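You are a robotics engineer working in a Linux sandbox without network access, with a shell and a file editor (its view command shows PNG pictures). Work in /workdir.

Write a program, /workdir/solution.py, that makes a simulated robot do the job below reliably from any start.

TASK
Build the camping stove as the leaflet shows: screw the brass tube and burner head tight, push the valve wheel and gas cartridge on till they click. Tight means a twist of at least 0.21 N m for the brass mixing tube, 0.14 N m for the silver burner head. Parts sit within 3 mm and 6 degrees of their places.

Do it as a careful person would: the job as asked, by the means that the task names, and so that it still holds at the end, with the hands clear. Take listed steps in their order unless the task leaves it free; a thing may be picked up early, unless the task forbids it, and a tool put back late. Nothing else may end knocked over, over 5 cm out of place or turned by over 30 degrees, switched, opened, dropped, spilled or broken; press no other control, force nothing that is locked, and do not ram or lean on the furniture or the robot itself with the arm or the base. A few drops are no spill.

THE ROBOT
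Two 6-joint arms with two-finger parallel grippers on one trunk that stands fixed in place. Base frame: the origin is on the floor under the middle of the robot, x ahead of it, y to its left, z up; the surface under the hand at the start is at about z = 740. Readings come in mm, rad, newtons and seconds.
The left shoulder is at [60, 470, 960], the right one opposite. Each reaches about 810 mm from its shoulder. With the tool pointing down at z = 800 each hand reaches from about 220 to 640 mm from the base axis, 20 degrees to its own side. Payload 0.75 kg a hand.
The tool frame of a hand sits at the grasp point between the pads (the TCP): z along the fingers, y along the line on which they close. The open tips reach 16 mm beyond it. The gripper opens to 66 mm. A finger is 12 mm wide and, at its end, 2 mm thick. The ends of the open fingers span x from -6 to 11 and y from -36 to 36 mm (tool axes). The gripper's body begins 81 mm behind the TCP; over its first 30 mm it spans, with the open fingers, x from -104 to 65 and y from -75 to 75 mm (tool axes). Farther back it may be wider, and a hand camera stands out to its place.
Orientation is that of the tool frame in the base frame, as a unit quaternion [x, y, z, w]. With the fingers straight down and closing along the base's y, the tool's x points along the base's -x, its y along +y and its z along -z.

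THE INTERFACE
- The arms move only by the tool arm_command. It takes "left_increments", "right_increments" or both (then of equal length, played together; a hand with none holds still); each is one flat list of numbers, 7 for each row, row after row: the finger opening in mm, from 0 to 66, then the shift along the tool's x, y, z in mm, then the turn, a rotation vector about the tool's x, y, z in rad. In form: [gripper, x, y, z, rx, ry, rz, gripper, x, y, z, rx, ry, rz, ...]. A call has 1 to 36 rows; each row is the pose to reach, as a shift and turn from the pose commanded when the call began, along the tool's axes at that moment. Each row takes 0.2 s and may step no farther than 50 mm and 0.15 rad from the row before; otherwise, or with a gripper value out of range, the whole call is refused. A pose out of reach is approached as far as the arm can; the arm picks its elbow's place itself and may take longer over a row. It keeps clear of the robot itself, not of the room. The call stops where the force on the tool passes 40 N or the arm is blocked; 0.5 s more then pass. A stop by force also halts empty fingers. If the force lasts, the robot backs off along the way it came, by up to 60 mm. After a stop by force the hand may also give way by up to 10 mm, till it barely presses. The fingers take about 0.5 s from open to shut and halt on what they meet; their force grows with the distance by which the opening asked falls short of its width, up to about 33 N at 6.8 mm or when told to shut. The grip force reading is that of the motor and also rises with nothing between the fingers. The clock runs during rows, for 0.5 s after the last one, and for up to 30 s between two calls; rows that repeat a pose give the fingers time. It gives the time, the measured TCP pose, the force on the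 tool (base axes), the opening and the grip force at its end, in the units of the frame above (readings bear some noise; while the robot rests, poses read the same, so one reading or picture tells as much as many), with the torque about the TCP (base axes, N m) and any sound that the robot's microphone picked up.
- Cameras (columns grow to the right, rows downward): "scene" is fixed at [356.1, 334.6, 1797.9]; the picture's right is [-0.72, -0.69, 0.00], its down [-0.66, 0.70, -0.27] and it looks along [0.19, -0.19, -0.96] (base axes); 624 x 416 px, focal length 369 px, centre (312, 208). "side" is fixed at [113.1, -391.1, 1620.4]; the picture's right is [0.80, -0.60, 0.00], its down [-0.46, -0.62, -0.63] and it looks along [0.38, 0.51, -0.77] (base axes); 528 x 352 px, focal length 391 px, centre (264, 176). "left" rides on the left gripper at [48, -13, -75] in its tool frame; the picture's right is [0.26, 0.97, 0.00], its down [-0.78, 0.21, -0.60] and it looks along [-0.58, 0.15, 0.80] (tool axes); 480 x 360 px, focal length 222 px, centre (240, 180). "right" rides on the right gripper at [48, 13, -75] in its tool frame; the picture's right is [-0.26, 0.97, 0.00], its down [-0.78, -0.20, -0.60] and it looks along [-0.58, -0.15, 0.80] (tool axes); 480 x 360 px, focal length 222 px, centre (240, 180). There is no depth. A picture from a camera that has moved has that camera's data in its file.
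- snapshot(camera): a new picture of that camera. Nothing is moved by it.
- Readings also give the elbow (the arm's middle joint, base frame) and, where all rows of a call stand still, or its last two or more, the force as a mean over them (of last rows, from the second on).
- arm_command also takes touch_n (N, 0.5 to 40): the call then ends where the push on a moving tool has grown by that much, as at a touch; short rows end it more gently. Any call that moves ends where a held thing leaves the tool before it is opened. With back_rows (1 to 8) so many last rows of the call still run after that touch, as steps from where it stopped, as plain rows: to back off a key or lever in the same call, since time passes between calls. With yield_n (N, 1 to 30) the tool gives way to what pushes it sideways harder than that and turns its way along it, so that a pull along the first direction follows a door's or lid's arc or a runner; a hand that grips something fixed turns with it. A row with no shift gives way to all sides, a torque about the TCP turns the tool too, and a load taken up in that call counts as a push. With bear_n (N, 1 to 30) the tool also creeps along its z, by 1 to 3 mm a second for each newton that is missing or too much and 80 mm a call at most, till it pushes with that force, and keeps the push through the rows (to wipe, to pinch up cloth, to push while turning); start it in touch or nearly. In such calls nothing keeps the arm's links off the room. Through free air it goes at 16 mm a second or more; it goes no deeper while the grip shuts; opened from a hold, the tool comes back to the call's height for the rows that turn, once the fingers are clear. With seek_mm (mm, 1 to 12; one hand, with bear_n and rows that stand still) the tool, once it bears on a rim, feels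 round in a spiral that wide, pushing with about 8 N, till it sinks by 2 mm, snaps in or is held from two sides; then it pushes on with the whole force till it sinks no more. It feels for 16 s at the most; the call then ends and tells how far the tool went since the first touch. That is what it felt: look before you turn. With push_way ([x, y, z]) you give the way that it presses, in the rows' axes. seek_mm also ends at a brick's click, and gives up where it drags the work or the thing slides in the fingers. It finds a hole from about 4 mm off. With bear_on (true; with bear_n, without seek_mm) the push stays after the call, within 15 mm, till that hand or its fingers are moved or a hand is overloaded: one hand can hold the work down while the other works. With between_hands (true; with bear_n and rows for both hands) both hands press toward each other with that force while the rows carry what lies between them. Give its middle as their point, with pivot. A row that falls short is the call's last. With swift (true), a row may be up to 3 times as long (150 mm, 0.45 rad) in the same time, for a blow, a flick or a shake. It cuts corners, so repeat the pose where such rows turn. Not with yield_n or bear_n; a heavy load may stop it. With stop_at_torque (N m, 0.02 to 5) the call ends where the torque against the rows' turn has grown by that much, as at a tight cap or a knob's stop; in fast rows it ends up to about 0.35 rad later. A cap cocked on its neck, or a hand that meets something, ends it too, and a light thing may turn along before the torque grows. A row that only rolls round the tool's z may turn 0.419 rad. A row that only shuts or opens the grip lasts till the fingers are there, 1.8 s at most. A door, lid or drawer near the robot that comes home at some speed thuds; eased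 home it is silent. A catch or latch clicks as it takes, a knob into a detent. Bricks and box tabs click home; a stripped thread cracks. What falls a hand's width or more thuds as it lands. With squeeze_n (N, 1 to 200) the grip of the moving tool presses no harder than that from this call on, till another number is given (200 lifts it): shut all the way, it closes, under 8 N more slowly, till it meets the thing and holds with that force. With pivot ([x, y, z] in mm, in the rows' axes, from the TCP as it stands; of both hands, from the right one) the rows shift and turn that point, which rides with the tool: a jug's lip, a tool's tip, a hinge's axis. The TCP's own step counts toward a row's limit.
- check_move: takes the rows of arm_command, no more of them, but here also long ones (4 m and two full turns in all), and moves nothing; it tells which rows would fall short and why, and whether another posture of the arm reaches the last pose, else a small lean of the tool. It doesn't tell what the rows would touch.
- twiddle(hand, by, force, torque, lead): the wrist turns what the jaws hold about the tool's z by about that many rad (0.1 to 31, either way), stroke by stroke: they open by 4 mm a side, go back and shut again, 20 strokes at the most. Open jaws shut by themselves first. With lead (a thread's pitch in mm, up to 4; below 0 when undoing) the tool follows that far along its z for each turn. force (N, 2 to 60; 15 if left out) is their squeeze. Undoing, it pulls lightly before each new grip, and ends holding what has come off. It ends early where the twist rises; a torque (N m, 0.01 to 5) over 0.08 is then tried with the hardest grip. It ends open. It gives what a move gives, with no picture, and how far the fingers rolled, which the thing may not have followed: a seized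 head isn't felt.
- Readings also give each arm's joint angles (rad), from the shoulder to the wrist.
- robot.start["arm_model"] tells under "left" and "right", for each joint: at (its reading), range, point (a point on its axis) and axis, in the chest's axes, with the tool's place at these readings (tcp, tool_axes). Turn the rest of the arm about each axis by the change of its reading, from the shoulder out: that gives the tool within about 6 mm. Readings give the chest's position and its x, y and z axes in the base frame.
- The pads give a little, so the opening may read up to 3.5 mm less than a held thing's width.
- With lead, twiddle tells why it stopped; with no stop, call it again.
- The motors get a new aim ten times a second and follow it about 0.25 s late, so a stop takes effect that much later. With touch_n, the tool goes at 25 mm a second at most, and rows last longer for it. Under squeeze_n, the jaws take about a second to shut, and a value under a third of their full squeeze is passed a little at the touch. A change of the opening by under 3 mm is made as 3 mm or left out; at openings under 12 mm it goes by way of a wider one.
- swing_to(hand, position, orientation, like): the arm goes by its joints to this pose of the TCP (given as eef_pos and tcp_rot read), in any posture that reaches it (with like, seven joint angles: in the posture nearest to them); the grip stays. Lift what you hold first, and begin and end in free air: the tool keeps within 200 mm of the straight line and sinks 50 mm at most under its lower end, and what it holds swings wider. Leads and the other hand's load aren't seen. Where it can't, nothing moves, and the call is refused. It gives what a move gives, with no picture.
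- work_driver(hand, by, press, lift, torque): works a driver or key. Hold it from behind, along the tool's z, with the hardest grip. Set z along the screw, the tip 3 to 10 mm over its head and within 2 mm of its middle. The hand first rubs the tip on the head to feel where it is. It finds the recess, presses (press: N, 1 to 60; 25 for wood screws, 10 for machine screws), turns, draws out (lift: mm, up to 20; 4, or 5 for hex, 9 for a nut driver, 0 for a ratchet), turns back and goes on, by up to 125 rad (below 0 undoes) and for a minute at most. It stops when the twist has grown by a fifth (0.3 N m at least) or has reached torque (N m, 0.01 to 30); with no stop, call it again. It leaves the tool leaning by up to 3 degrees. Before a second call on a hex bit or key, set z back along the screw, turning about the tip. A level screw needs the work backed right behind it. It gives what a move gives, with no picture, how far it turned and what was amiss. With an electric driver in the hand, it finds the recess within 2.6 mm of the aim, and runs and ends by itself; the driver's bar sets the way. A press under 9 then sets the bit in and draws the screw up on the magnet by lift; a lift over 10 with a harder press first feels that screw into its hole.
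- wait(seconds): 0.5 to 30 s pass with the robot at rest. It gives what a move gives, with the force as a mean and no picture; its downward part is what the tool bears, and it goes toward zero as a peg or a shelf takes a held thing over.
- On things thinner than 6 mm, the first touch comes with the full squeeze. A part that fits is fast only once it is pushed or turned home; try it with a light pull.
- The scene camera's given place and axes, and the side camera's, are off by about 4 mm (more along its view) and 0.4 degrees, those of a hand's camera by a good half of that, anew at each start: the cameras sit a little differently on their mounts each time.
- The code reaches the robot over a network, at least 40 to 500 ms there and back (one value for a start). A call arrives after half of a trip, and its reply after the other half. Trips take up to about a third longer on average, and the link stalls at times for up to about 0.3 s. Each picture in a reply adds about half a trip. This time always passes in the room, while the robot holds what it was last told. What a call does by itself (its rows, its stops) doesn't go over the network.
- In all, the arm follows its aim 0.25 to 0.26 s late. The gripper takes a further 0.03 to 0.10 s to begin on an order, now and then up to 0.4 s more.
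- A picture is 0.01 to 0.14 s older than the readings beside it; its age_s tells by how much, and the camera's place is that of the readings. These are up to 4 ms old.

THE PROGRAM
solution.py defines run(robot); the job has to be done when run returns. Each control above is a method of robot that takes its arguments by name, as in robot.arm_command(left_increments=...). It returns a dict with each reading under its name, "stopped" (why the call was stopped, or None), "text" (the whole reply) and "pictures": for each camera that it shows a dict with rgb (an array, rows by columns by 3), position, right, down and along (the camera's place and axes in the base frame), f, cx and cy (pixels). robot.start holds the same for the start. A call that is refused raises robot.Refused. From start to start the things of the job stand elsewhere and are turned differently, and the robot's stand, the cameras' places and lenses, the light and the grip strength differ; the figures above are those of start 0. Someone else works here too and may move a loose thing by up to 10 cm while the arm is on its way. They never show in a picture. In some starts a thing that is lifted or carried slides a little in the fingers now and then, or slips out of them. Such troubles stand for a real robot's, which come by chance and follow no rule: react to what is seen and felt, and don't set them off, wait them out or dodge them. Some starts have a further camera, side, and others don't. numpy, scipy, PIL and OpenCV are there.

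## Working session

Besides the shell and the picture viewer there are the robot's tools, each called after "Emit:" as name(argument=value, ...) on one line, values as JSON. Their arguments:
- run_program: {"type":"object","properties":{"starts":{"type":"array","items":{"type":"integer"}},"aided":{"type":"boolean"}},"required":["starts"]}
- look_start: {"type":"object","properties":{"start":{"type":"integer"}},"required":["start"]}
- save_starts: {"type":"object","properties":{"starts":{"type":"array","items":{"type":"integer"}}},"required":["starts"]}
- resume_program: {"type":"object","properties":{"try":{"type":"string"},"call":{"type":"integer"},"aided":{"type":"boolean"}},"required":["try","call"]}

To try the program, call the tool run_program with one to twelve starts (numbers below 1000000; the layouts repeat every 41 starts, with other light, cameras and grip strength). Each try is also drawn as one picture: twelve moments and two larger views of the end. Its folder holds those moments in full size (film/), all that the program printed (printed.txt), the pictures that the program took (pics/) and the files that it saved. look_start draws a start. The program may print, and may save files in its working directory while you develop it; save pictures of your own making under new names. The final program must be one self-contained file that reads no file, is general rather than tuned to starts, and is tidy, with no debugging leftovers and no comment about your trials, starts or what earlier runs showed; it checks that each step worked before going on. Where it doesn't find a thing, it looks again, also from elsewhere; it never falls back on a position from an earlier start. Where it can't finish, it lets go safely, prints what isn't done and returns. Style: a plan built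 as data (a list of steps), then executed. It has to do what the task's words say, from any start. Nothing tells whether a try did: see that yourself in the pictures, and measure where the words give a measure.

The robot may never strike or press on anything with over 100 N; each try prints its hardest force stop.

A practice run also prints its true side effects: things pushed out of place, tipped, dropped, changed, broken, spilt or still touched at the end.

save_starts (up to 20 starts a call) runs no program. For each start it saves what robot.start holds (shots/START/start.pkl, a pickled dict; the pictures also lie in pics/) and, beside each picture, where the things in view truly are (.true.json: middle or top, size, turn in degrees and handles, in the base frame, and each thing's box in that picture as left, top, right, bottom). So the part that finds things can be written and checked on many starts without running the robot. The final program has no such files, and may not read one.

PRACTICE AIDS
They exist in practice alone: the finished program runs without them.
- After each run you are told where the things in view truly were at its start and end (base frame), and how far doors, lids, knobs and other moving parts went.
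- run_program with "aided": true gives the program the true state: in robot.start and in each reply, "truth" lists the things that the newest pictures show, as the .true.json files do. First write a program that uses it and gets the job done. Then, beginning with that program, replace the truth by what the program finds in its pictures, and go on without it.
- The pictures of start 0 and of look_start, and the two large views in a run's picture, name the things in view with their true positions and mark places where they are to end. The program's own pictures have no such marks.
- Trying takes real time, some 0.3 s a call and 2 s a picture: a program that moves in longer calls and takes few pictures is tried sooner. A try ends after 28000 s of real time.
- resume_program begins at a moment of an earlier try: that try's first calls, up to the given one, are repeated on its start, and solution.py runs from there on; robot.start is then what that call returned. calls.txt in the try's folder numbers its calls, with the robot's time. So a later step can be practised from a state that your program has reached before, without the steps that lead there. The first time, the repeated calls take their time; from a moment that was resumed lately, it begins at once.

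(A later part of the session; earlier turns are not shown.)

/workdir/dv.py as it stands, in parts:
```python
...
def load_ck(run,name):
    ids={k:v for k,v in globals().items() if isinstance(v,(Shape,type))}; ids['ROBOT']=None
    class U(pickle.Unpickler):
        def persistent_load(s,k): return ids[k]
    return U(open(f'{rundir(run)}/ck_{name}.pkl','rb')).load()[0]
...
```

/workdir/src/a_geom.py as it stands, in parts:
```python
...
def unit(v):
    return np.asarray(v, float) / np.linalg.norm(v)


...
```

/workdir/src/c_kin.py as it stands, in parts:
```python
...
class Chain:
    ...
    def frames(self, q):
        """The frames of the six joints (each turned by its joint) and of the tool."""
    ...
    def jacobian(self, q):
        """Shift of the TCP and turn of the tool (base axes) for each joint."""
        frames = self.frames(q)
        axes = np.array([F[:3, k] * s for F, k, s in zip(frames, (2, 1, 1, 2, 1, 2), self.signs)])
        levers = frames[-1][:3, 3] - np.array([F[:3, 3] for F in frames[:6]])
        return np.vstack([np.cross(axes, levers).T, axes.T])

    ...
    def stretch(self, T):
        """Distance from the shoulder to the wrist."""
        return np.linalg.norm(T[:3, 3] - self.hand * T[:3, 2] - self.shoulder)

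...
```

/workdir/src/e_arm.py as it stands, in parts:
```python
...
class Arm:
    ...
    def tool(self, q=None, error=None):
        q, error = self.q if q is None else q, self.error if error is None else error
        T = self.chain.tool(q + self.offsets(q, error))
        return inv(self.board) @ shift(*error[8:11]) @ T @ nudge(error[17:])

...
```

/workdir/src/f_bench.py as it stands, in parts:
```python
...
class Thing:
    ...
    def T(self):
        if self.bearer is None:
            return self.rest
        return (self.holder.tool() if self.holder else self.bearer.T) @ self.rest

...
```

```bash
cd /workdir && cat > t42.py <<'EOF'
from dv import *
for n,a,b in ((525,272,291),(519,0,0)):
    d=f'runs/040_start{n}'; W=load_ck(d.split('/')[1],'cartridge'); C=W.bench.right.chain
    S=[s for s in pickle.load(open(d+'/sent.pkl','rb')) if s['side']=='right' and not s['stop'] and s['held']]
    S=[s for s in S if (a<s['t']<b if a else abs(s['aim']-s['hold'])[0]>.012)]
    print(S[0]['q'])
    for s in S[:16]:
        J=C.jacobian(s['q']); tau=-(J[:3].T@s['F']/1000+J[3:].T@s['M'])
        print(round(s['t']),((s['aim']-s['hold'])*1e3).round().astype(int),tau.round(1),s['F'],s['M'],(-J[3:,3:].T@s['M']).round(2))
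EOF
python t42.py | cut -c1-150;  awk '/STEP cartridge/{f=1} f' runs/040_start519/notes.txt | grep -E "push|TROUBLE|heard|try|direct|step|peek [0-9oehs]|seated|shove|EXP|AGAIN" | grep -v "^  r" | sed 's/  */ /g' | cut -c1-150 | head -64
```

```text
[ 0.69  0.66  1.56  0.13  0.64 -1.05]
272 [ 1 18  2  5  0 -9] [ 0.7  1.7 -2.   0.3 -1.5  0.1] [-7.5 -8.6  6.5] [ 0.12 -0.25  0.06] [0.09 0.27 0.1 ]
273 [ 2 18  3 -5 -1 -5] [ 1.1  2.8 -1.3  0.1 -1.3 -0.1] [-7.  -8.7  8.4] [ 0.27 -0.11 -0.07] [-0.15  0.25 -0.09]
274 [  0  18   3   3   0 -14] [ 1.1  3.5  0.3 -0.  -0.6 -0.1] [-3.3 -5.4  8.5] [ 0.16  0.11 -0.1 ] [-0.21  0.01 -0.15]
276 [ 4 22 -3 13  2 -6] [ 1.1  2.7 -1.5  0.4 -1.5  0. ] [-7.1 -9.1  8.4] [ 0.04 -0.21  0.  ] [0.08 0.19 0.04]
278 [19 10  1 20 -2  8] [ 2.6  1.8  0.2  0.9 -0.4  0.3] [ 1.7 -5.8  4.8] [-0.33  0.15  0.27] [ 0.29 -0.34  0.27]
279 [ 49   6 -15  26 -12  31] [ 4.8 -0.  -3.9  1.8 -2.3  0.5] [ -3.9 -16.7   5. ] [-0.43  0.03  0.45] [ 0.52 -0.32  0.48]
281 [ 65  13 -23  30  -9  47] [ 5.4 -0.2 -7.4  2.3 -3.9  0.6] [-13.5 -27.    7.5] [-0.01 -0.73  0.44] [0.64 0.53 0.62]
283 [ 78  18 -21  30 -10  50] [ 6.6  1.7 -6.5  2.6 -3.9  0.6] [-12.  -28.8  11.9] [-0.26 -0.43  0.5 ] [0.68 0.14 0.63]
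284 [ 90  23 -20  27  -8  47] [ 7.1  2.7 -5.9  2.5 -3.9  0.5] [-11.2 -29.3  14.1] [-0.3  -0.21  0.42] [ 0.54 -0.05  0.5 ]
286 [101  27 -20  36  -9  43] [ 7.9  3.1 -5.1  2.7 -3.4  0.6] [ -8.5 -29.1  14. ] [-0.23 -0.24  0.55] [ 0.59 -0.02  0.62]
288 [109  24 -17  36 -10  46] [ 8.2  2.1 -6.2  2.7 -3.7  0.5] [-10.  -31.   12.7] [-0.08 -0.31  0.47] [0.49 0.13 0.55]
290 [110  17 -22  33 -15  49] [ 8.6  1.6 -5.4  2.8 -3.4  0.7] [ -6.  -29.1  11.3] [-0.14  0.19  0.73] [ 0.43 -0.38  0.65]
[ 0.51  0.73  1.38  0.12  1.18 -1.07]
321 [23 12 -4 27 -7 -1] [ 2.8  0.  -1.2  1.6 -1.2  0.1] [ 0.  -7.7  2.3] [-0.47  0.2   0.24] [ 0.39 -0.41  0.14]
324 [ 67  15 -21  55  -9  31] [ 5.  -2.6 -8.7  3.5 -5.2  0.5] [-18.5 -25.5   3.8] [-0.25 -0.59  0.49] [0.68 0.36 0.47]
326 [ 82  26 -20  58 -12  31] [ 6.4  1.2 -5.6  3.7 -4.7  0.5] [-12.3 -25.5  10.7] [-0.34 -0.2   0.55] [ 0.62 -0.04  0.48]
330 [ 26  32   4  -1 -11 -13] [ 2.   4.7 -2.2  0.6 -3.7 -0.2] [-12.4 -12.6  15.8] [ 0.14 -0.07 -0.19] [-0.17  0.15 -0.16]
391 [ 31  14 -11  22  -4  15] [ 2.3 -1.5 -4.   1.8 -2.1  0.3] [ -8.1 -11.7   0.5] [-0.18 -0.56  0.29] [0.52 0.39 0.26]
393 [18 16 -8 -8  2 11] [ 0.7 -1.1 -2.5  0.3 -1.2  0. ] [-6.4 -5.9 -0.3] [ 0.37 -0.35 -0.04] [-0.15  0.48  0.04]
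458 [ 75   7 -13  48 -21  42] [ 4.9 -4.  -9.8  3.8 -5.4  0.6] [-20.3 -26.9   1.3] [-0.2  -0.71  0.59] [0.74 0.47 0.58]
462 [34 21 -2 -1 -6 14] [ 1.6 -0.5 -4.7  0.9 -3.1  0.1] [-13.5 -12.7   4.1] [ 0.33 -0.48 -0.02] [-0.05  0.57  0.07]
463 [15 26  7 -7 -8 -4] [ 1.4  2.6 -0.5  0.3 -1.6 -0.1] [-3.8 -5.7  8.1] [-0.01  0.19 -0.11] [-0.13 -0.16 -0.11]
[270] direct 0.21 stretch 504.78 tilt 90.0 lean 0.0
[299] direct 0.04 stretch 505.48 tilt 90.17 lean 0.0
[317] try 0 [0. 0.] [0. 0.] [ 1.08 -0.13 12.29]
[321] push 3 3.0 -> [ 0.22 2.6 3.85 0.97 -0.92 -0.26] [ 0. -7.7 2.3] [-0.47 0.2 0.24]
[324] push 8 4.12 -> [ 1.89 6.81 1.21 3.5 -1.75 -1.37] [-18.5 -25.5 3.8] [-0.25 -0.59 0.49]
 !! call 90 arm_command t=325.7 ['heard: snap']
[326] push 10 8.61 -> [ 3.1 7.89 -2.36 4.4 -2.71 -2.02] [-12.3 -25.5 10.7] [-0.34 -0.2 0.55]
[326] peek snapped can [ 0.69 0.76 -2.07 -0.32 -1.26] body [ 0.87 0.72 -0.88 -0.2 -0.11 0.31] gap 64.3 32.2 tool [ -0.46 -210.55 35.11]
[330] push 3 13.96 -> [ 1.49 -0.37 -4.04 0.95 -1.98 -1.13] [-12.4 -12.6 15.8] [ 0.14 -0.07 -0.19]
[332] push 1 12.71 -> [-0.35 -3.54 -4.38 -0.36 -1.18 -0.42] [-6.7 -5.9 17.2] [-0.12 0.37 -0.29]
[332] peek eased can [ 0.41 0.58 -2.56 -0.34 -1.15] body [ 0.44 1.57 -1.16 -0.41 0.29 0.19] gap 63.2 28.7 tool [ -1.21 -208.74 31.76]
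[336] peek open can [ 0.17 0.67 -2.64 -0.35 -1.11] body [ 0.34 2.96 -1.46 -0.63 1.42 -0.63] gap 66.1 0.0 tool [ -1.2 -208.84 31.77]
[342] step 3 [-2.7 0.01 -0.05 0.57 -0.17 -0.36] snap
[344] step 6 [-0.56 0.37 -0.31 0.44 -0.09 -0.19] snap
[346] step 9 [-0.08 -0.17 0.52 0.77 0.02 0.03] snap
[346] peek 9 can [ 0.33 0.97 -2.75 -0.25 -1.05] body [ 0.92 3.04 -1.06 -0.66 1.13 -0.63] gap 66.1 0.0 tool [ 0.48 -208.76 40.09]
[350] step 12 [-0.68 0.09 1.11 0.9 -0.25 0.09] snap
[354] step 15 [ 1.16 0.01 -0.23 0.59 -0.15 0.12] snap
[355] step 18 [ 1.04 -0.18 1.06 0.7 -0.21 0.12] snap
[355] peek 18 can [ 0.47 0.83 -2.56 -0.2 -1.08] body [ 1.24 2.82 -1.22 -0.64 0.8 -0.64] gap 66.1 0.2 tool [ 1.99 -209.88 48.41]
[358] step 21 [-0.56 -0.25 0.66 0.88 -0.64 -0. ] snap
[362] step 24 [ 0.47 -0. 2.19 0.26 0.13 0.14] snap
[365] step 27 [ 0.4 0.3 -0.99 0.63 -0.04 0.03] snap
[365] peek 27 can [ 0.24 1.04 -2.78 -0.08 -1.04] body [ 0.81 2.99 -0.87 -0.62 0.49 -0.47] gap 66.1 0.0 tool [ 3.5 -209.21 59.37]
[370] step 30 [-0.33 -0.62 -0.66 1.09 -0.32 0.01] snap
[373] seated cartridge [ 0.44 -0.03 0.05 -0.39 -0.28 -0. ] [0.17 0.12] 0.82
[373] AGAIN 0
[391] push 3 3.0 -> [ 0.65 1.93 0.1 1.3 -0.57 -0.48] [ -8.1 -11.7 0.5] [-0.18 -0.56 0.29]
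[393] push 1 3.59 -> [ 0.41 1.6 0.13 1.04 -0.55 -0.42] [-6.4 -5.9 -0.3] [ 0.37 -0.35 -0.04]
[396] peek open can [ 0.54 -0.12 -0.33 0.34 -0.27] body [ 0.6 2.62 -1.08 -0.58 1.08 -0.63] gap 66.1 0.0 tool [ -0.42 -211.58 37.17]
[402] step 3 [-0.06 0.41 -0.29 -0.03 -0.13 -0.12] 
[406] step 6 [-0.03 -0.06 0.25 0.17 -0.13 -0.12] 
[408] step 9 [-0.69 0.15 -0.5 0.33 -0.36 0.1 ] 
[408] peek 9 can [ 0.52 -0.26 0.02 0.4 -0.4 ] body [ 0.94 2.28 -1.14 -0.54 0.65 -0.72] gap 66.1 0.1 tool [ 1.14 -210.81 46.55]
[411] step 12 [-0.85 0.32 0.82 0.5 -0.35 0. ] 
[413] step 15 [-1.05 -0.02 0.57 0.79 -0.46 -0.34] 
[417] step 18 [ 1.16 1.11 2.52 0.3 -0.52 0.08] 
[417] peek 18 can [ 0.6 0.38 -0.11 0.49 -0.3 ] body [ 0.97 2.44 -0.49 -0.48 0.29 -0.6 ] gap 66.1 0.1 tool [ 1.26 -212.52 52.59]
[422] step 21 [ 0.73 -0.31 1.35 1.16 -0.33 0.01] 
[426] step 24 [ 0.57 0.12 0.86 0.33 0.09 -0.06] 
[430] step 27 [-0.31 -0.65 1.04 0.64 -0.21 0.01] 
[430] peek 27 can [ 0.61 0.05 -0.1 0.5 -0.19] body [ 0.63 2.33 -1.03 -0.57 0.47 -0.48] gap 66.1 0.1 tool [ 4.9 -211.02 62.59]
[436] step 30 [ 0.74 -0.01 1.34 0.32 -0.34 -0.16] 
[438] seated cartridge [ 0.4 -0.03 0.12 -0.3 -0.23 -0. ] [0.19 0.11] 0.82
[438] AGAIN 1
[458] push 8 3.0 -> [ 4.09 7.04 -1.31 3.9 -1.7 -1.92] [-20.3 -26.9 1.3] [-0.2 -0.71 0.59]
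[458] peek hard can [ 1.84 1.11 -1.53 0.28 -0.48] body [ 1. 1.46 0.01 -0.37 0.96 0.11] gap 64.4 33.0 tool [ 0.32 -209.43 37.98]
[462] push 3 7.67 -> [ 2.62 1.71 -1.69 1.77 -1.27 -1.27] [-13.5 -12.7 4.1] [ 0.33 -0.48 -0.02]
[463] push 1 8.07 -> [ 1.83 -0.95 -1.73 0.48 -0.96 -0.57] [-3.8 -5.7 8.1] [-0.01 0.19 -0.11]
[466] peek open can [ 0.7 -0.19 -1.55 0.46 -0.27] body [ 0.63 3.27 -1.15 -0.57 1.13 -0.66] gap 66.1 0.1 tool [ -0.67 -208.94 35.97]
[469] step 3 [ 0.02 -0.13 1. 0.18 -0.1 -0. ] 
[472] step 6 [ 0.34 0.2 0.01 0.34 -0.09 -0.19] 
[473] step 9 [-0.11 -0.29 -0.51 0.69 -0.24 -0.25] 
[473] peek 9 can [ 0.96 -0.16 -1.3 0.51 -0.25] body [ 1.05 2.98 -1.21 -0.59 0.76 -0.64] gap 66.1 0.1 tool [ 1.42 -208.73 45.25]
[477] step 12 [-0.67 0.01 -0.04 0.89 -0.43 -0.16] 
[480] step 15 [ 0.76 0.24 -0.26 1.12 -0.08 -0.07] 
[484] step 18 [-0.2 0.7 -0.53 1.06 -0.69 -0.19] 
[484] peek 18 can [ 1.22 1.14 -1.2 0.7 -0.19] body [ 1.35 2.94 0.3 -0.47 0.28 -0.53] gap 66.1 0.1 tool [ 2.15 -208.53 54.3 ]
[487] step 21 [ 0.51 0.11 1.13 0.51 0.18 -0.08] 
[489] step 24 [-0.66 -0.03 -0.12 0.85 -0.28 0.24] 
[494] step 27 [ 0. -0.57 -0.19 0.75 -0.87 -0.09] 
[494] peek 27 can [ 0.78 0.25 -1.08 0.68 -0.23] body [ 1.02 2.74 -0.76 -0.54 0.46 -0.61] gap 66.1 0.1 tool [ 5.02 -208.67 62.55]
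[498] step 30 [-0.14 -0.4 0.79 -0.12 -0.29 -0.01] 
[500] seated cartridge [ 0.33 -0.01 -0.01 -0.15 -0.19 -0. ] [0.17 0.11] 0.82
```

```bash
cd /workdir && cat > t43.py <<'EOF'
from dv import *
for n in (519,449,525):
    d=f'runs/040_start{n}'; W=load_ck(d.split('/')[1],'cartridge'); C=W.bench.right.chain
    S=[s for s in pickle.load(open(d+'/sent.pkl','rb')) if s['side']=='right' and not s['stop']]
    q0=[s for s in S if s['held'] and abs(s['aim']-s['hold'])[0]>.03][0]['q']
    S=[s for s in S if abs(s['q']-q0).max()<.13]
    e=np.array([s['aim']-s['q'] for s in S]); w=np.array([np.r_[s['F'],s['M']] for s in S])
    X=np.c_[e,np.ones(len(S))]; A=np.linalg.lstsq(X,w,rcond=None)[0]; r=w-X@A
    J=C.jacobian(q0); J[:3]/=1000
    print(n,len(S),q0,'resid',r.std(0)); print((-J.T@A[:6].T).round(0)); print('F only',(-J[:3].T@A[:6,:3].T).round(0)[:3].tolist()); print('M only',(-J[3:].T@A[:6,3:].T).round(1)[3:].tolist())
EOF
python t43.py
```

```text
519 98 [ 0.5   0.73  1.38  0.18  1.18 -1.1 ] resid [4.07 2.34 1.14 0.13 0.19 0.05]
[[ 61.  -7.  13.  22.  11.  -8.]
 [ 89.  71. 231. -32. 111. -39.]
 [ 92. -87. 400.  -9. 302. -49.]
 [  8.   2. -30.  31. -22.   8.]
 [ 36. -99. 194.   3. 188. -19.]
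 [ -3.   0.  -2.   8.  -0.   6.]]
F only [[57.0, -7.0, 15.0, 34.0, 10.0, -2.0], [85.0, 73.0, 250.0, -25.0, 104.0, -42.0], [87.0, -85.0, 419.0, -1.0, 295.0, -52.0]]
M only [[-6.0, 0.7, 0.5, 17.0, -1.8, 3.7], [4.9, -1.7, -18.8, -7.7, 6.8, 2.3], [-2.6, 0.0, -1.6, 7.6, -0.3, 6.5]]
449 16 [ 0.51  0.67  1.56  0.31  0.48 -1.38] resid [1.95 1.28 1.32 0.18 0.16 0.07]
[[  81.  -35.   28.  -19.   64.   -3.]
 [-107.  260.  150.   22.  118.  144.]
 [-115.    0.  279.   27.  233.  150.]
 [  13.   -6.    1.   10.   -5.    8.]
 [ -18.  -54.  134.   -0.  113.   35.]
 [  -4.    2.    6.   10.    1.   13.]]
F only [[73.0, -33.0, 26.0, -10.0, 67.0, 11.0], [-139.0, 261.0, 154.0, 40.0, 122.0, 182.0], [-147.0, 2.0, 282.0, 45.0, 237.0, 187.0]]
M only [[-7.9, 1.4, 13.8, 14.2, -1.0, 18.3], [31.5, -1.8, 0.7, -17.2, -4.8, -37.0], [-3.9, 1.8, 5.9, 9.9, 0.9, 12.5]]
525 28 [ 0.69  0.67  1.54  0.19  0.64 -1.09] resid [2.58 2.02 1.94 0.12 0.22 0.07]
[[ 59. -15.   8.  17.  25.  18.]
 [ 71.  99. 179. -86. -92. -34.]
 [ 27. -70. 321. -19.  46.   3.]
 [  9.  -4. -13.  24.  -2.  11.]
 [  3. -65. 146.   9.  68.  10.]
 [ -0.  -2.   2.  10.  -7.   6.]]
F only [[59.0, -18.0, 13.0, 24.0, 15.0, 23.0], [69.0, 93.0, 196.0, -81.0, -114.0, -33.0], [25.0, -76.0, 339.0, -14.0, 25.0, 4.0]]
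M only [[-2.3, -2.5, 1.7, 16.9, -5.4, 5.4], [1.1, 6.3, -18.1, -3.7, 22.9, -1.8], [-0.3, -2.3, 2.1, 10.2, -6.8, 5.7]]
```

```bash
cd /workdir && for s in 505 515 516 506; do grep -E "\] direct" runs/039_start$s/notes.txt | awk '{printf "%d ", $5}'; echo; done; python - <<'EOF'
from dv import *
import glob
# false radial force x elbow height, in the empty hand's and the loaded hand's free moves
for n in (505,515,419,513,519,449):
    d=f'runs/040_start{n}'; W=load_ck(d.split('/')[1],'cartridge'); out=[]
    for side,arm in zip(('left','right'),W.bench.arms):
        C=arm.chain; S=[s for s in pickle.load(open(d+'/sent.pkl','rb')) if s['side']==side and not s['stop'] and not s['held']]
        v=[]
        for s in S:
            st=C.stretch(C.tool(s['q'])); h=np.sqrt(303**2-(st/2)**2); r=unit(C.frames(s['q'])[4][:3,3]-C.shoulder); v.append((st,s['F']@r,s['F']@r*h/1000))
        v=np.array(v); out.append(f"{side} max stretch {v[:,0].max():.0f} maxF {abs(v[:,1]).max():.0f} tau {np.percentile(v[:,2],[2,10,90,98])}")
    print(n,*out)
EOF
```

```text
516 516 467 467 522 532 562 568 547 551 516 515 524 524 581 581 531 538 421 421 411 412 586 588 538 542 524 524 579 524 579 
509 508 532 532 498 497 485 488 540 540 509 510 517 518 576 576 526 523 523 415 415 404 405 577 577 581 533 537 523 523 578 523 578 
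485 486 522 520 525 525 555 554 530 532 496 495 513 513 564 534 537 413 415 394 394 393 572 571 506 508 494 494 497 505 502 491 500 475 
561 562 516 517 518 519 552 554 560 562 522 522 546 546 534 570 570 571 449 449 431 431 571 571 527 527 486 486 
505 left max stretch 597 maxF 29 tau [-1.94 -0.9   6.58  6.81] right max stretch 594 maxF 24 tau [-2.19 -2.1   1.81  2.15]
515 left max stretch 598 maxF 31 tau [-1.82 -1.21  6.21  7.04] right max stretch 598 maxF 28 tau [-2.37 -1.86  2.82  2.98]
419 left max stretch 601 maxF 29 tau [-1.97 -0.69  6.64  6.87] right max stretch 601 maxF 28 tau [-2.28 -1.96  2.68  2.97]
513 left max stretch 597 maxF 32 tau [-2.14 -0.7   7.27  7.52] right max stretch 603 maxF 21 tau [-2.25 -2.14  1.28  1.93]
519 left max stretch 601 maxF 21 tau [-1.71 -0.86  2.27  2.43] right max stretch 599 maxF 26 tau [-2.44 -2.09  2.17  2.78]
449 left max stretch 602 maxF 28 tau [-2.43 -1.62  6.56  6.64] right max stretch 598 maxF 27 tau [-2.14 -2.    2.04  2.53]
```

```bash
cd /workdir; ls; wc -l src/*.py; cat mk.sh
```

```text
ba.py
ba_body.py
ba_dish.py
ba_finger.py
ba_plate.py
dev.py
dv.py
ed.py
ins.py
mk.sh
mk2.sh
mkall.sh
mock.py
mont.py
old
ortho.py
p.py
pics
rev.py
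runs
shots
solution.py
src
start0
summ.py
t.py
t10.py
t11.py
t12.py
t13.py
t14.py
t15.py
t16.py
t17.py
t18.py
t19.py
t2.py
t20.py
t21.py
t22.py
t23.py
t24.py
t25.py
t26.py
t27.py
t28.py
t29.py
t3.py
t30.py
t31.py
t32.py
t33.py
t34.py
t35.py
t36.py
t37.py
t38.py
t39.py
t4.py
t40.py
t41.py
t42.py
t43.py
t5.py
t6.py
t7.py
t8.py
t9.py
v
vf.py
   225 src/a_geom.py
   172 src/b_vis.py
    78 src/c_kin.py
   124 src/d_things.py
     1 src/e0.py
     1 src/e14.py
    45 src/e15.py
    17 src/e16.py
    17 src/e17.py
    26 src/e18.py
    23 src/e19.py
   307 src/e_arm.py
    41 src/explib.py
   259 src/f_bench.py
   258 src/g_grasp.py
   193 src/h_find.py
   523 src/i_skill.py
   209 src/j_plan.py
    65 src/x_dev.py
    49 src/x_exp.py
  2633 total
#!/bin/bash
cd /workdir; cat src/a_geom.py src/b_vis.py src/c_kin.py src/d_things.py src/e_arm.py src/f_bench.py $(ls src/[g-k]_*.py 2>/dev/null) src/x_dev.py src/$1.py > solution.py; python -c "exec(open('solution.py').read())"
```

```bash
cd /workdir; cat src/e_arm.py
```

```text
# ---------------------------------------------------------------- one arm
DOWN = pose(R=np.diag([-1.0, 1.0, -1.0]))


class Trouble(Exception):
    """Something went wrong that calls for another attempt."""


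class Stopped(Trouble):
    """A move was cut short."""


class Arm:
    """An arm that learns how its readings err and how far its joints lag behind their commands.

    error holds the joints' offsets (6), their give under the arm's weight (2), the shift of the
    board (3), the camera's seat (6), and what is left in the present posture (6).
    """

    LASTING = np.r_[[0.015, 0.02, 0.02, 0.03, 0.035, 0.03], 0.002, 0.004, 8, 8, 6, 1.3, 1.0, 2.5, [0.003] * 3]
    PASSING = np.r_[[0.35] * 3, [0.002] * 3]
    BANDS = np.array([2.7, 14, 5.5, 2.5, 4.5, 3.5]) * 1e-3  # friction holds a joint within these
    SCATTER = np.array([1.1, 1.8, 2.3, 2.2, 3.2, 2.0]) * 1e-3  # and this is how evenly it lands
    STIFFNESS = np.array([80, 265, 227, 10, 37, 10.4])  # N m for each rad by which a joint is held back
    SAG = 0.0024  # rad for each N m of the arm's own weight

    def __init__(self, robot, side):
        self.robot, self.side, self.reply = robot, side, robot.start
        self.chain = Chain(robot.start, side)
        self.aim = self.q = self.read()
        self.mount = inv(self.chain.tool(self.q)) @ Picture(robot.start["pictures"][side]).given
        self.parking = self.chain.solve(shift(290, 490 * np.sign(self.chain.shoulder[1]), 1040) @ DOWN)
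        self.board = np.eye(4)
        self.opening, self.squeeze = 66.0, 200
        self.held, self.least_gap = None, 0.0
        self.heard, self.haste = "", 1.0
        self.error = np.zeros(23)
        self.cov = np.diag(np.r_[self.LASTING, self.PASSING] ** 2)
        self.lag = np.c_[np.zeros(6), self.BANDS]
        self.lag_cov = np.array([np.diag([0.007, 0.25 * band]) ** 2 for band in self.BANDS])
        self.way = np.zeros(6)

    def reading(self, name):
        return np.array(self.reply[f"{self.side}_{name}"])

    @property
    def gap(self):
        return float(self.reading("finger_gap"))

    def read(self):
        """The joint angles, refined by the more finely given position."""
        q = self.reading("joint angles")[Chain.USED]
        J, miss = self.chain.jacobian(q)[:3], self.reading("eef_pos") - self.chain.tool(q)[:3, 3]
        return q + J.T @ np.linalg.solve(J @ J.T + 1e4 * np.eye(3), miss)

    # Where the hand truly is, in the board's frame.
    def offsets(self, q, error):
        return error[:6] + np.r_[0, error[6:8] * self.chain.torques(q), 0, 0, 0]

    def tool(self, q=None, error=None):
        q, error = self.q if q is None else q, self.error if error is None else error
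        T = self.chain.tool(q + self.offsets(q, error))
        return inv(self.board) @ shift(*error[8:11]) @ T @ nudge(error[17:])

    def seat(self, error=None):
        return self.mount @ nudge((self.error if error is None else error)[11:17])

    def camera(self, error=None):
        return self.tool(error=error) @ self.seat(error)

    def viewing(self, point, heading, tilt, distance, row):
        """The tool's pose in which the camera sees a point from that far, in that row of its picture."""
        R = rot(EZ * heading) @ rot(EY * -tilt) @ DOWN[:3, :3]
        return pose(point - R @ put(self.seat(), unit([0, (row - 180) / 222, 1]) * distance), R)

    def bearing(self, point):
        """The direction in which a point lies from the shoulder."""
        x, y, _ = point - put(inv(self.board), self.chain.shoulder)
        return np.arctan2(y, x)

    def distance(self, point):
        """How far a point is from the shoulder."""
        return np.linalg.norm(put(self.board, point) - self.chain.shoulder)

    def solve(self, T, near=None):
        """The readings at which the tool has the pose T, or None where the arm can't take it."""
        goal = shift(*-self.error[8:11]) @ self.board @ T @ inv(nudge(self.error[17:]))
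        if self.chain.stretch(goal) > 603:
            return None
        q = self.chain.solve(goal, near)
        q = q - self.offsets(q, self.error)
        inside = (q > self.chain.low + 0.04).all() and (q < self.chain.high - 0.04).all()
        return q if inside and abs(q[4]) > 0.12 else None

    def expect(self):
        """How the board, as the camera sees it, shifts with the errors."""
        here = self.camera()
        steps = 1e-5 * np.eye(23)
        return np.array([gap(inv(here), inv(self.camera(self.error + d))) for d in steps]).T / 1e-5

    def learn(self, fit, J):
        gain = self.cov @ J.T @ fit.stiffness
        self.error = self.error + gain @ fit.x
        self.cov = self.cov - gain @ (fit.prior - fit.cov) @ gain.T

    def unsettle(self, distance):
        """Allows for the board having slid and turned by about so many mm."""
        self.cov[[0, 8, 9], [0, 8, 9]] += (distance * np.array([0.002, 1.2, 1.2])) ** 2

    # Moving.
    def give(self, q, force, point):
        """By how much the joints give way when a point of the tool exerts a force."""
        J, lever = self.chain.jacobian(q), self.chain.tool(q)[:3, :3] @ point
        return (J[:3].T @ force + J[3:].T @ np.cross(lever, force)) / 1000 / self.STIFFNESS

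    def holding(self, q):
        """The command that would hold the arm and its load in a posture, if it had no friction."""
        aim = q + self.lag[:, 0] - self.SAG * np.r_[0, self.chain.torques(q), 0, 0, 0]
        if self.held:
            aim += self.give(q, WEIGHTS.get(self.held.shape, 0) * EZ, put(self.held.rest, self.held.shape.ball[0]))
        return aim

    def begin(self):
        """Goes to the parking posture, and has it commanded outright, so that all later steps count from it."""
        self.follow([self.parking])
        T = self.chain.tool(self.parking)
        with suppress(self.robot.Refused):
            self.note(self.robot.swing_to(hand=self.side, position=T[:3, 3].tolist(),
                                          orientation=Rotation.from_matrix(T[:3, :3]).as_quat().tolist(),
                                          like=np.insert(self.parking, 2, 0).tolist()))
            self.aim, self.lag[:, 0] = self.parking, 0

    def note(self, reply):
        """Takes in new readings."""
        self.reply, before = reply, self.q
        self.q = self.read()
        self.heard += str(reply.get("heard") or "")
        keep = np.r_[np.ones(17), np.full(6, np.exp(-np.abs(self.q - before).sum()))]
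        self.error = self.error * keep
        self.cov = self.cov * np.outer(keep, keep) + np.diag((1 - keep ** 2) * np.r_[self.LASTING, self.PASSING] ** 2)

    def send(self, aims, **options):
        """Commands these joint angles, one row each."""
        for first in range(0, len(aims), 30):
            part, origin = aims[first:first + 30], self.chain.tool(self.aim)
            rows = [float(v) for q in part for v in (self.opening, *gap(origin, self.chain.tool(q)))]
            try:
                self.note(self.robot.arm_command(**{f"{self.side}_increments": rows}, **options))
            except self.robot.Refused as refusal:
                raise Trouble(f"a move of the {self.side} hand was refused: {refusal}") from None
            self.aim = part[-1]
            stopped, short = self.reply["stopped"], "out of reach" in self.reply["text"]
            if stopped or short:
                self.aim = self.q if stopped else self.holding(self.q) + self.way * self.lag[:, 1]
                self.haste = max(0.25, self.haste * (0.6 if "force" in str(stopped) else 1))
                self.way = np.zeros(6)
                self.lag_cov[:, 0, 0] += 0.005 ** 2
            if self.held and (self.gap < self.least_gap or "left the tool" in str(stopped)):
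                thing, self.held = self.held, None
                thing.lose()
                raise Trouble(f"the {thing.name} slipped out of the {self.side} hand")
            if stopped or short:
                raise Stopped(f"the {self.side} hand was stopped: {stopped or 'out of reach'}")

    def follow(self, path, pace=1.0, free=True):
        """Goes through these readings. Each joint's command leads by the lag that is expected."""
        path = np.array([self.q, *path])
        poses = [self.chain.tool(q) for q in path]
        steps = np.array([gap(A, B) for A, B in zip(poses, poses[1:])])
        reach = np.abs(np.diff(path, axis=0))
        cost = np.maximum(np.linalg.norm(steps[:, :3], axis=1) / 30, np.linalg.norm(steps[:, 3:], axis=1) / 0.11)
        cost = np.maximum(cost, np.maximum(reach[:, :3].sum(1) / 0.07, reach[:, 3:].sum(1) / 0.13))
        # In a stretched arm, friction reads as a great force, and more so at speed.
        limit = self.haste * np.clip([(602 - self.chain.stretch(T)) / 55 for T in poses[1:]], 0.25, 1)
        clock = np.r_[0, np.cumsum(cost / np.minimum(pace, limit))]
        ticks = [clock[-1]]
        for step in np.minimum(1, 0.2 * 1.6 ** np.minimum(np.arange(999), 9)):
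            if ticks[0] - step <= 0:
                break
            ticks.insert(0, ticks[0] - step)
        aims, last, at, moved = [], self.aim, self.q, np.zeros(6, bool)
        aim = last.clip(*(self.holding(self.q) + side * np.abs(self.lag[:, 1]) for side in (-1, 1)))
        for t in ticks:
            q = np.array([np.interp(t, clock, column) for column in path.T])
            go = np.abs(q - at) > 0.0008
            go |= moved & ((q - at) * self.way > 0)
            self.way = np.where(go, np.sign(q - at), self.way)
            aim = np.where(go, self.holding(q) + self.way * self.lag[:, 1], aim)
            aims += self.between(last, aim)
            last, at, moved = aim, np.where(go, q, at), moved | go
        travel = reach.sum(0)
        self.send(aims + [aim])
        if free:
            miss = aim - self.holding(self.q) - self.way * self.lag[:, 1]
            for j in np.flatnonzero(moved):
                h, P = np.array([1, self.way[j]]), self.lag_cov[j]
                P += np.diag([0.002 ** 2 * min(travel.sum(), 2) + 0.0004 ** 2, (0.03 * self.BANDS[j]) ** 2])
                gain = P @ h / (h @ P @ h + (self.SCATTER[j] + 0.01 * min(travel[j], 0.1)) ** 2)
                self.lag[j] += gain * miss[j]
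                P -= np.outer(gain, h @ P)

    def between(self, a, b):
        """Rows from a to b that are short enough."""
        step = gap(self.chain.tool(a), self.chain.tool(b))
        n = int(max(np.linalg.norm(step[:3]) / 47, np.linalg.norm(step[3:]) / 0.14)) + 1
        return [a + (b - a) * (k + 1) / n for k in range(n)]

    def line(self, T, start=None):
        """The readings along a straight way of the tool to T, and whether the arm gets all the way."""
        q = self.q if start is None else start
        A = self.tool(q)
        step = gap(A, T)
        n = int(max(np.linalg.norm(step[:3]) / 8, np.linalg.norm(step[3:]) / 0.05)) + 1
        path = []
        for k in range(n):
            q = self.solve(A @ nudge(step * (k + 1) / n), q)
            if q is None:
                break
            path.append(q)
        return path, len(path) == n

    def glide(self, T, partly=False, **options):
        """Moves the tool straight to T, or, if partly will do, as far as it gets."""
        path, whole = self.line(T)
        if not (whole or partly):
            raise Trouble(f"the {self.side} hand can't reach that far")
        if path:
            self.follow(path, **options)

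    def flex(self, shoulder, elbow):
        """Turns these two joints by so much, while the tool keeps its orientation."""
        T, path = self.chain.tool(self.q), [self.q]
        for share in (0.25, 0.5, 0.75, 1):
            wrist = self.chain.frames(self.q + share * np.array([0, shoulder, elbow, 0, 0, 0]))[4][:3, 3]
            path.append(self.chain.solve(pose(wrist + self.chain.hand * T[:3, 2], T[:3, :3]), path[-1]))
        with suppress(Stopped):
            self.follow(path[1:], pace=0.5)
        NOTE("  flex", shoulder, elbow, self.reading("wrist_force"), self.tool()[:3, 3], self.chain.stretch(self.chain.tool(self.q)))

    def haul(self):
        """Lifts a heavy load and draws it in, if the arm is stretched.

        There the frictions of shoulder and elbow read as a force that stops the arm, unless they
        cancel: so the two take turns, each while the other creeps the same way up or down.
        """
        for _ in range(8):
            if self.chain.stretch(self.chain.tool(self.q)) < 545:
                break
            self.flex(0, -0.008)
            self.flex(-max(5, 90 - self.held.height) / 600, -0.012)
            if self.held.height > 50:
                self.flex(0.005, 0)
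                self.flex(0.01, min(0.2, (self.held.height - 35) / 300))

    def relax(self):
        """Commands the posture that the arm has come to, so that it no longer presses."""
        aim = self.holding(self.q)
        self.send(list(np.linspace(self.aim, aim, int(np.abs(aim - self.aim).max() / 0.03) + 2)[1:]))
        self.way = np.zeros(6)

    def bear(self, q, force, point):
        """Commands the joints so far beyond the posture q that a point of the tool exerts this force.

        The robot takes an arm for blocked if it trails too far, which limits the force; tells whether it did.
        """
        give = self.give(q, force, point)
        lead = give + give.clip(-self.lag[:, 1], self.lag[:, 1])
        trail = np.linalg.norm(gap(self.chain.tool(self.q), self.chain.tool(self.holding(q) + lead))[:3])
        aim = self.holding(q) + lead * min(1, 75 / trail)
        rows = max(3, int(np.abs(aim - self.aim).max() / 0.015))
        self.send([*np.linspace(self.aim, aim, rows + 1)[1:], aim, aim])
        return trail > 75

    def trim(self, goal, lead, slack):
        """The readings that best bring the frame lead (in the tool) to goal, and the present misfit.

        Each joint that moves adds its scatter, so only those are used that are worth it.
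        """
        here = self.tool() @ lead
        miss = gap(here, goal) / slack
        J = np.array([gap(here, self.tool(self.q + d) @ lead) / slack for d in 1e-5 * np.eye(6)]).T / 1e-5
        noise = (J ** 2).sum(0) * self.SCATTER ** 2
        best = miss @ miss, np.zeros(6)
        for used in itertools.product((0, 1), repeat=6):
            A = J * used
            step = np.linalg.solve(A.T @ A + np.eye(6) / 0.05 ** 2, A.T @ miss)
            cost = ((miss - J @ step) ** 2).sum() + 0.6 * noise @ used
            best = min(best, (cost, step), key=lambda pair: pair[0])
        return self.q + best[1], miss @ miss

    def settle(self, goal, lead=np.eye(4), slack=(0.7, 0.7, 0.9), tries=4):
        """Corrects the posture till the frame lead is about within slack (mm, its own axes) of goal."""
        for _ in range(tries):
            q, misfit = self.trim(goal, lead, np.r_[slack, [0.015] * 3])
            if misfit < 2 or np.abs(q - self.q).max() < 0.0008:
                break
            self.follow([q])
        if np.linalg.norm(gap(self.tool() @ lead, goal)[:3]) > 9:
            raise Trouble(f"the {self.side} hand doesn't get to where it should")

    def grip(self, opening, squeeze=200):
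        """Opens or shuts the fingers; they press no harder than squeeze (N)."""
        self.opening = float(opening)
        self.send([self.aim] * 4, **({} if squeeze == self.squeeze else {"squeeze_n": squeeze}))
        self.squeeze = squeeze
```

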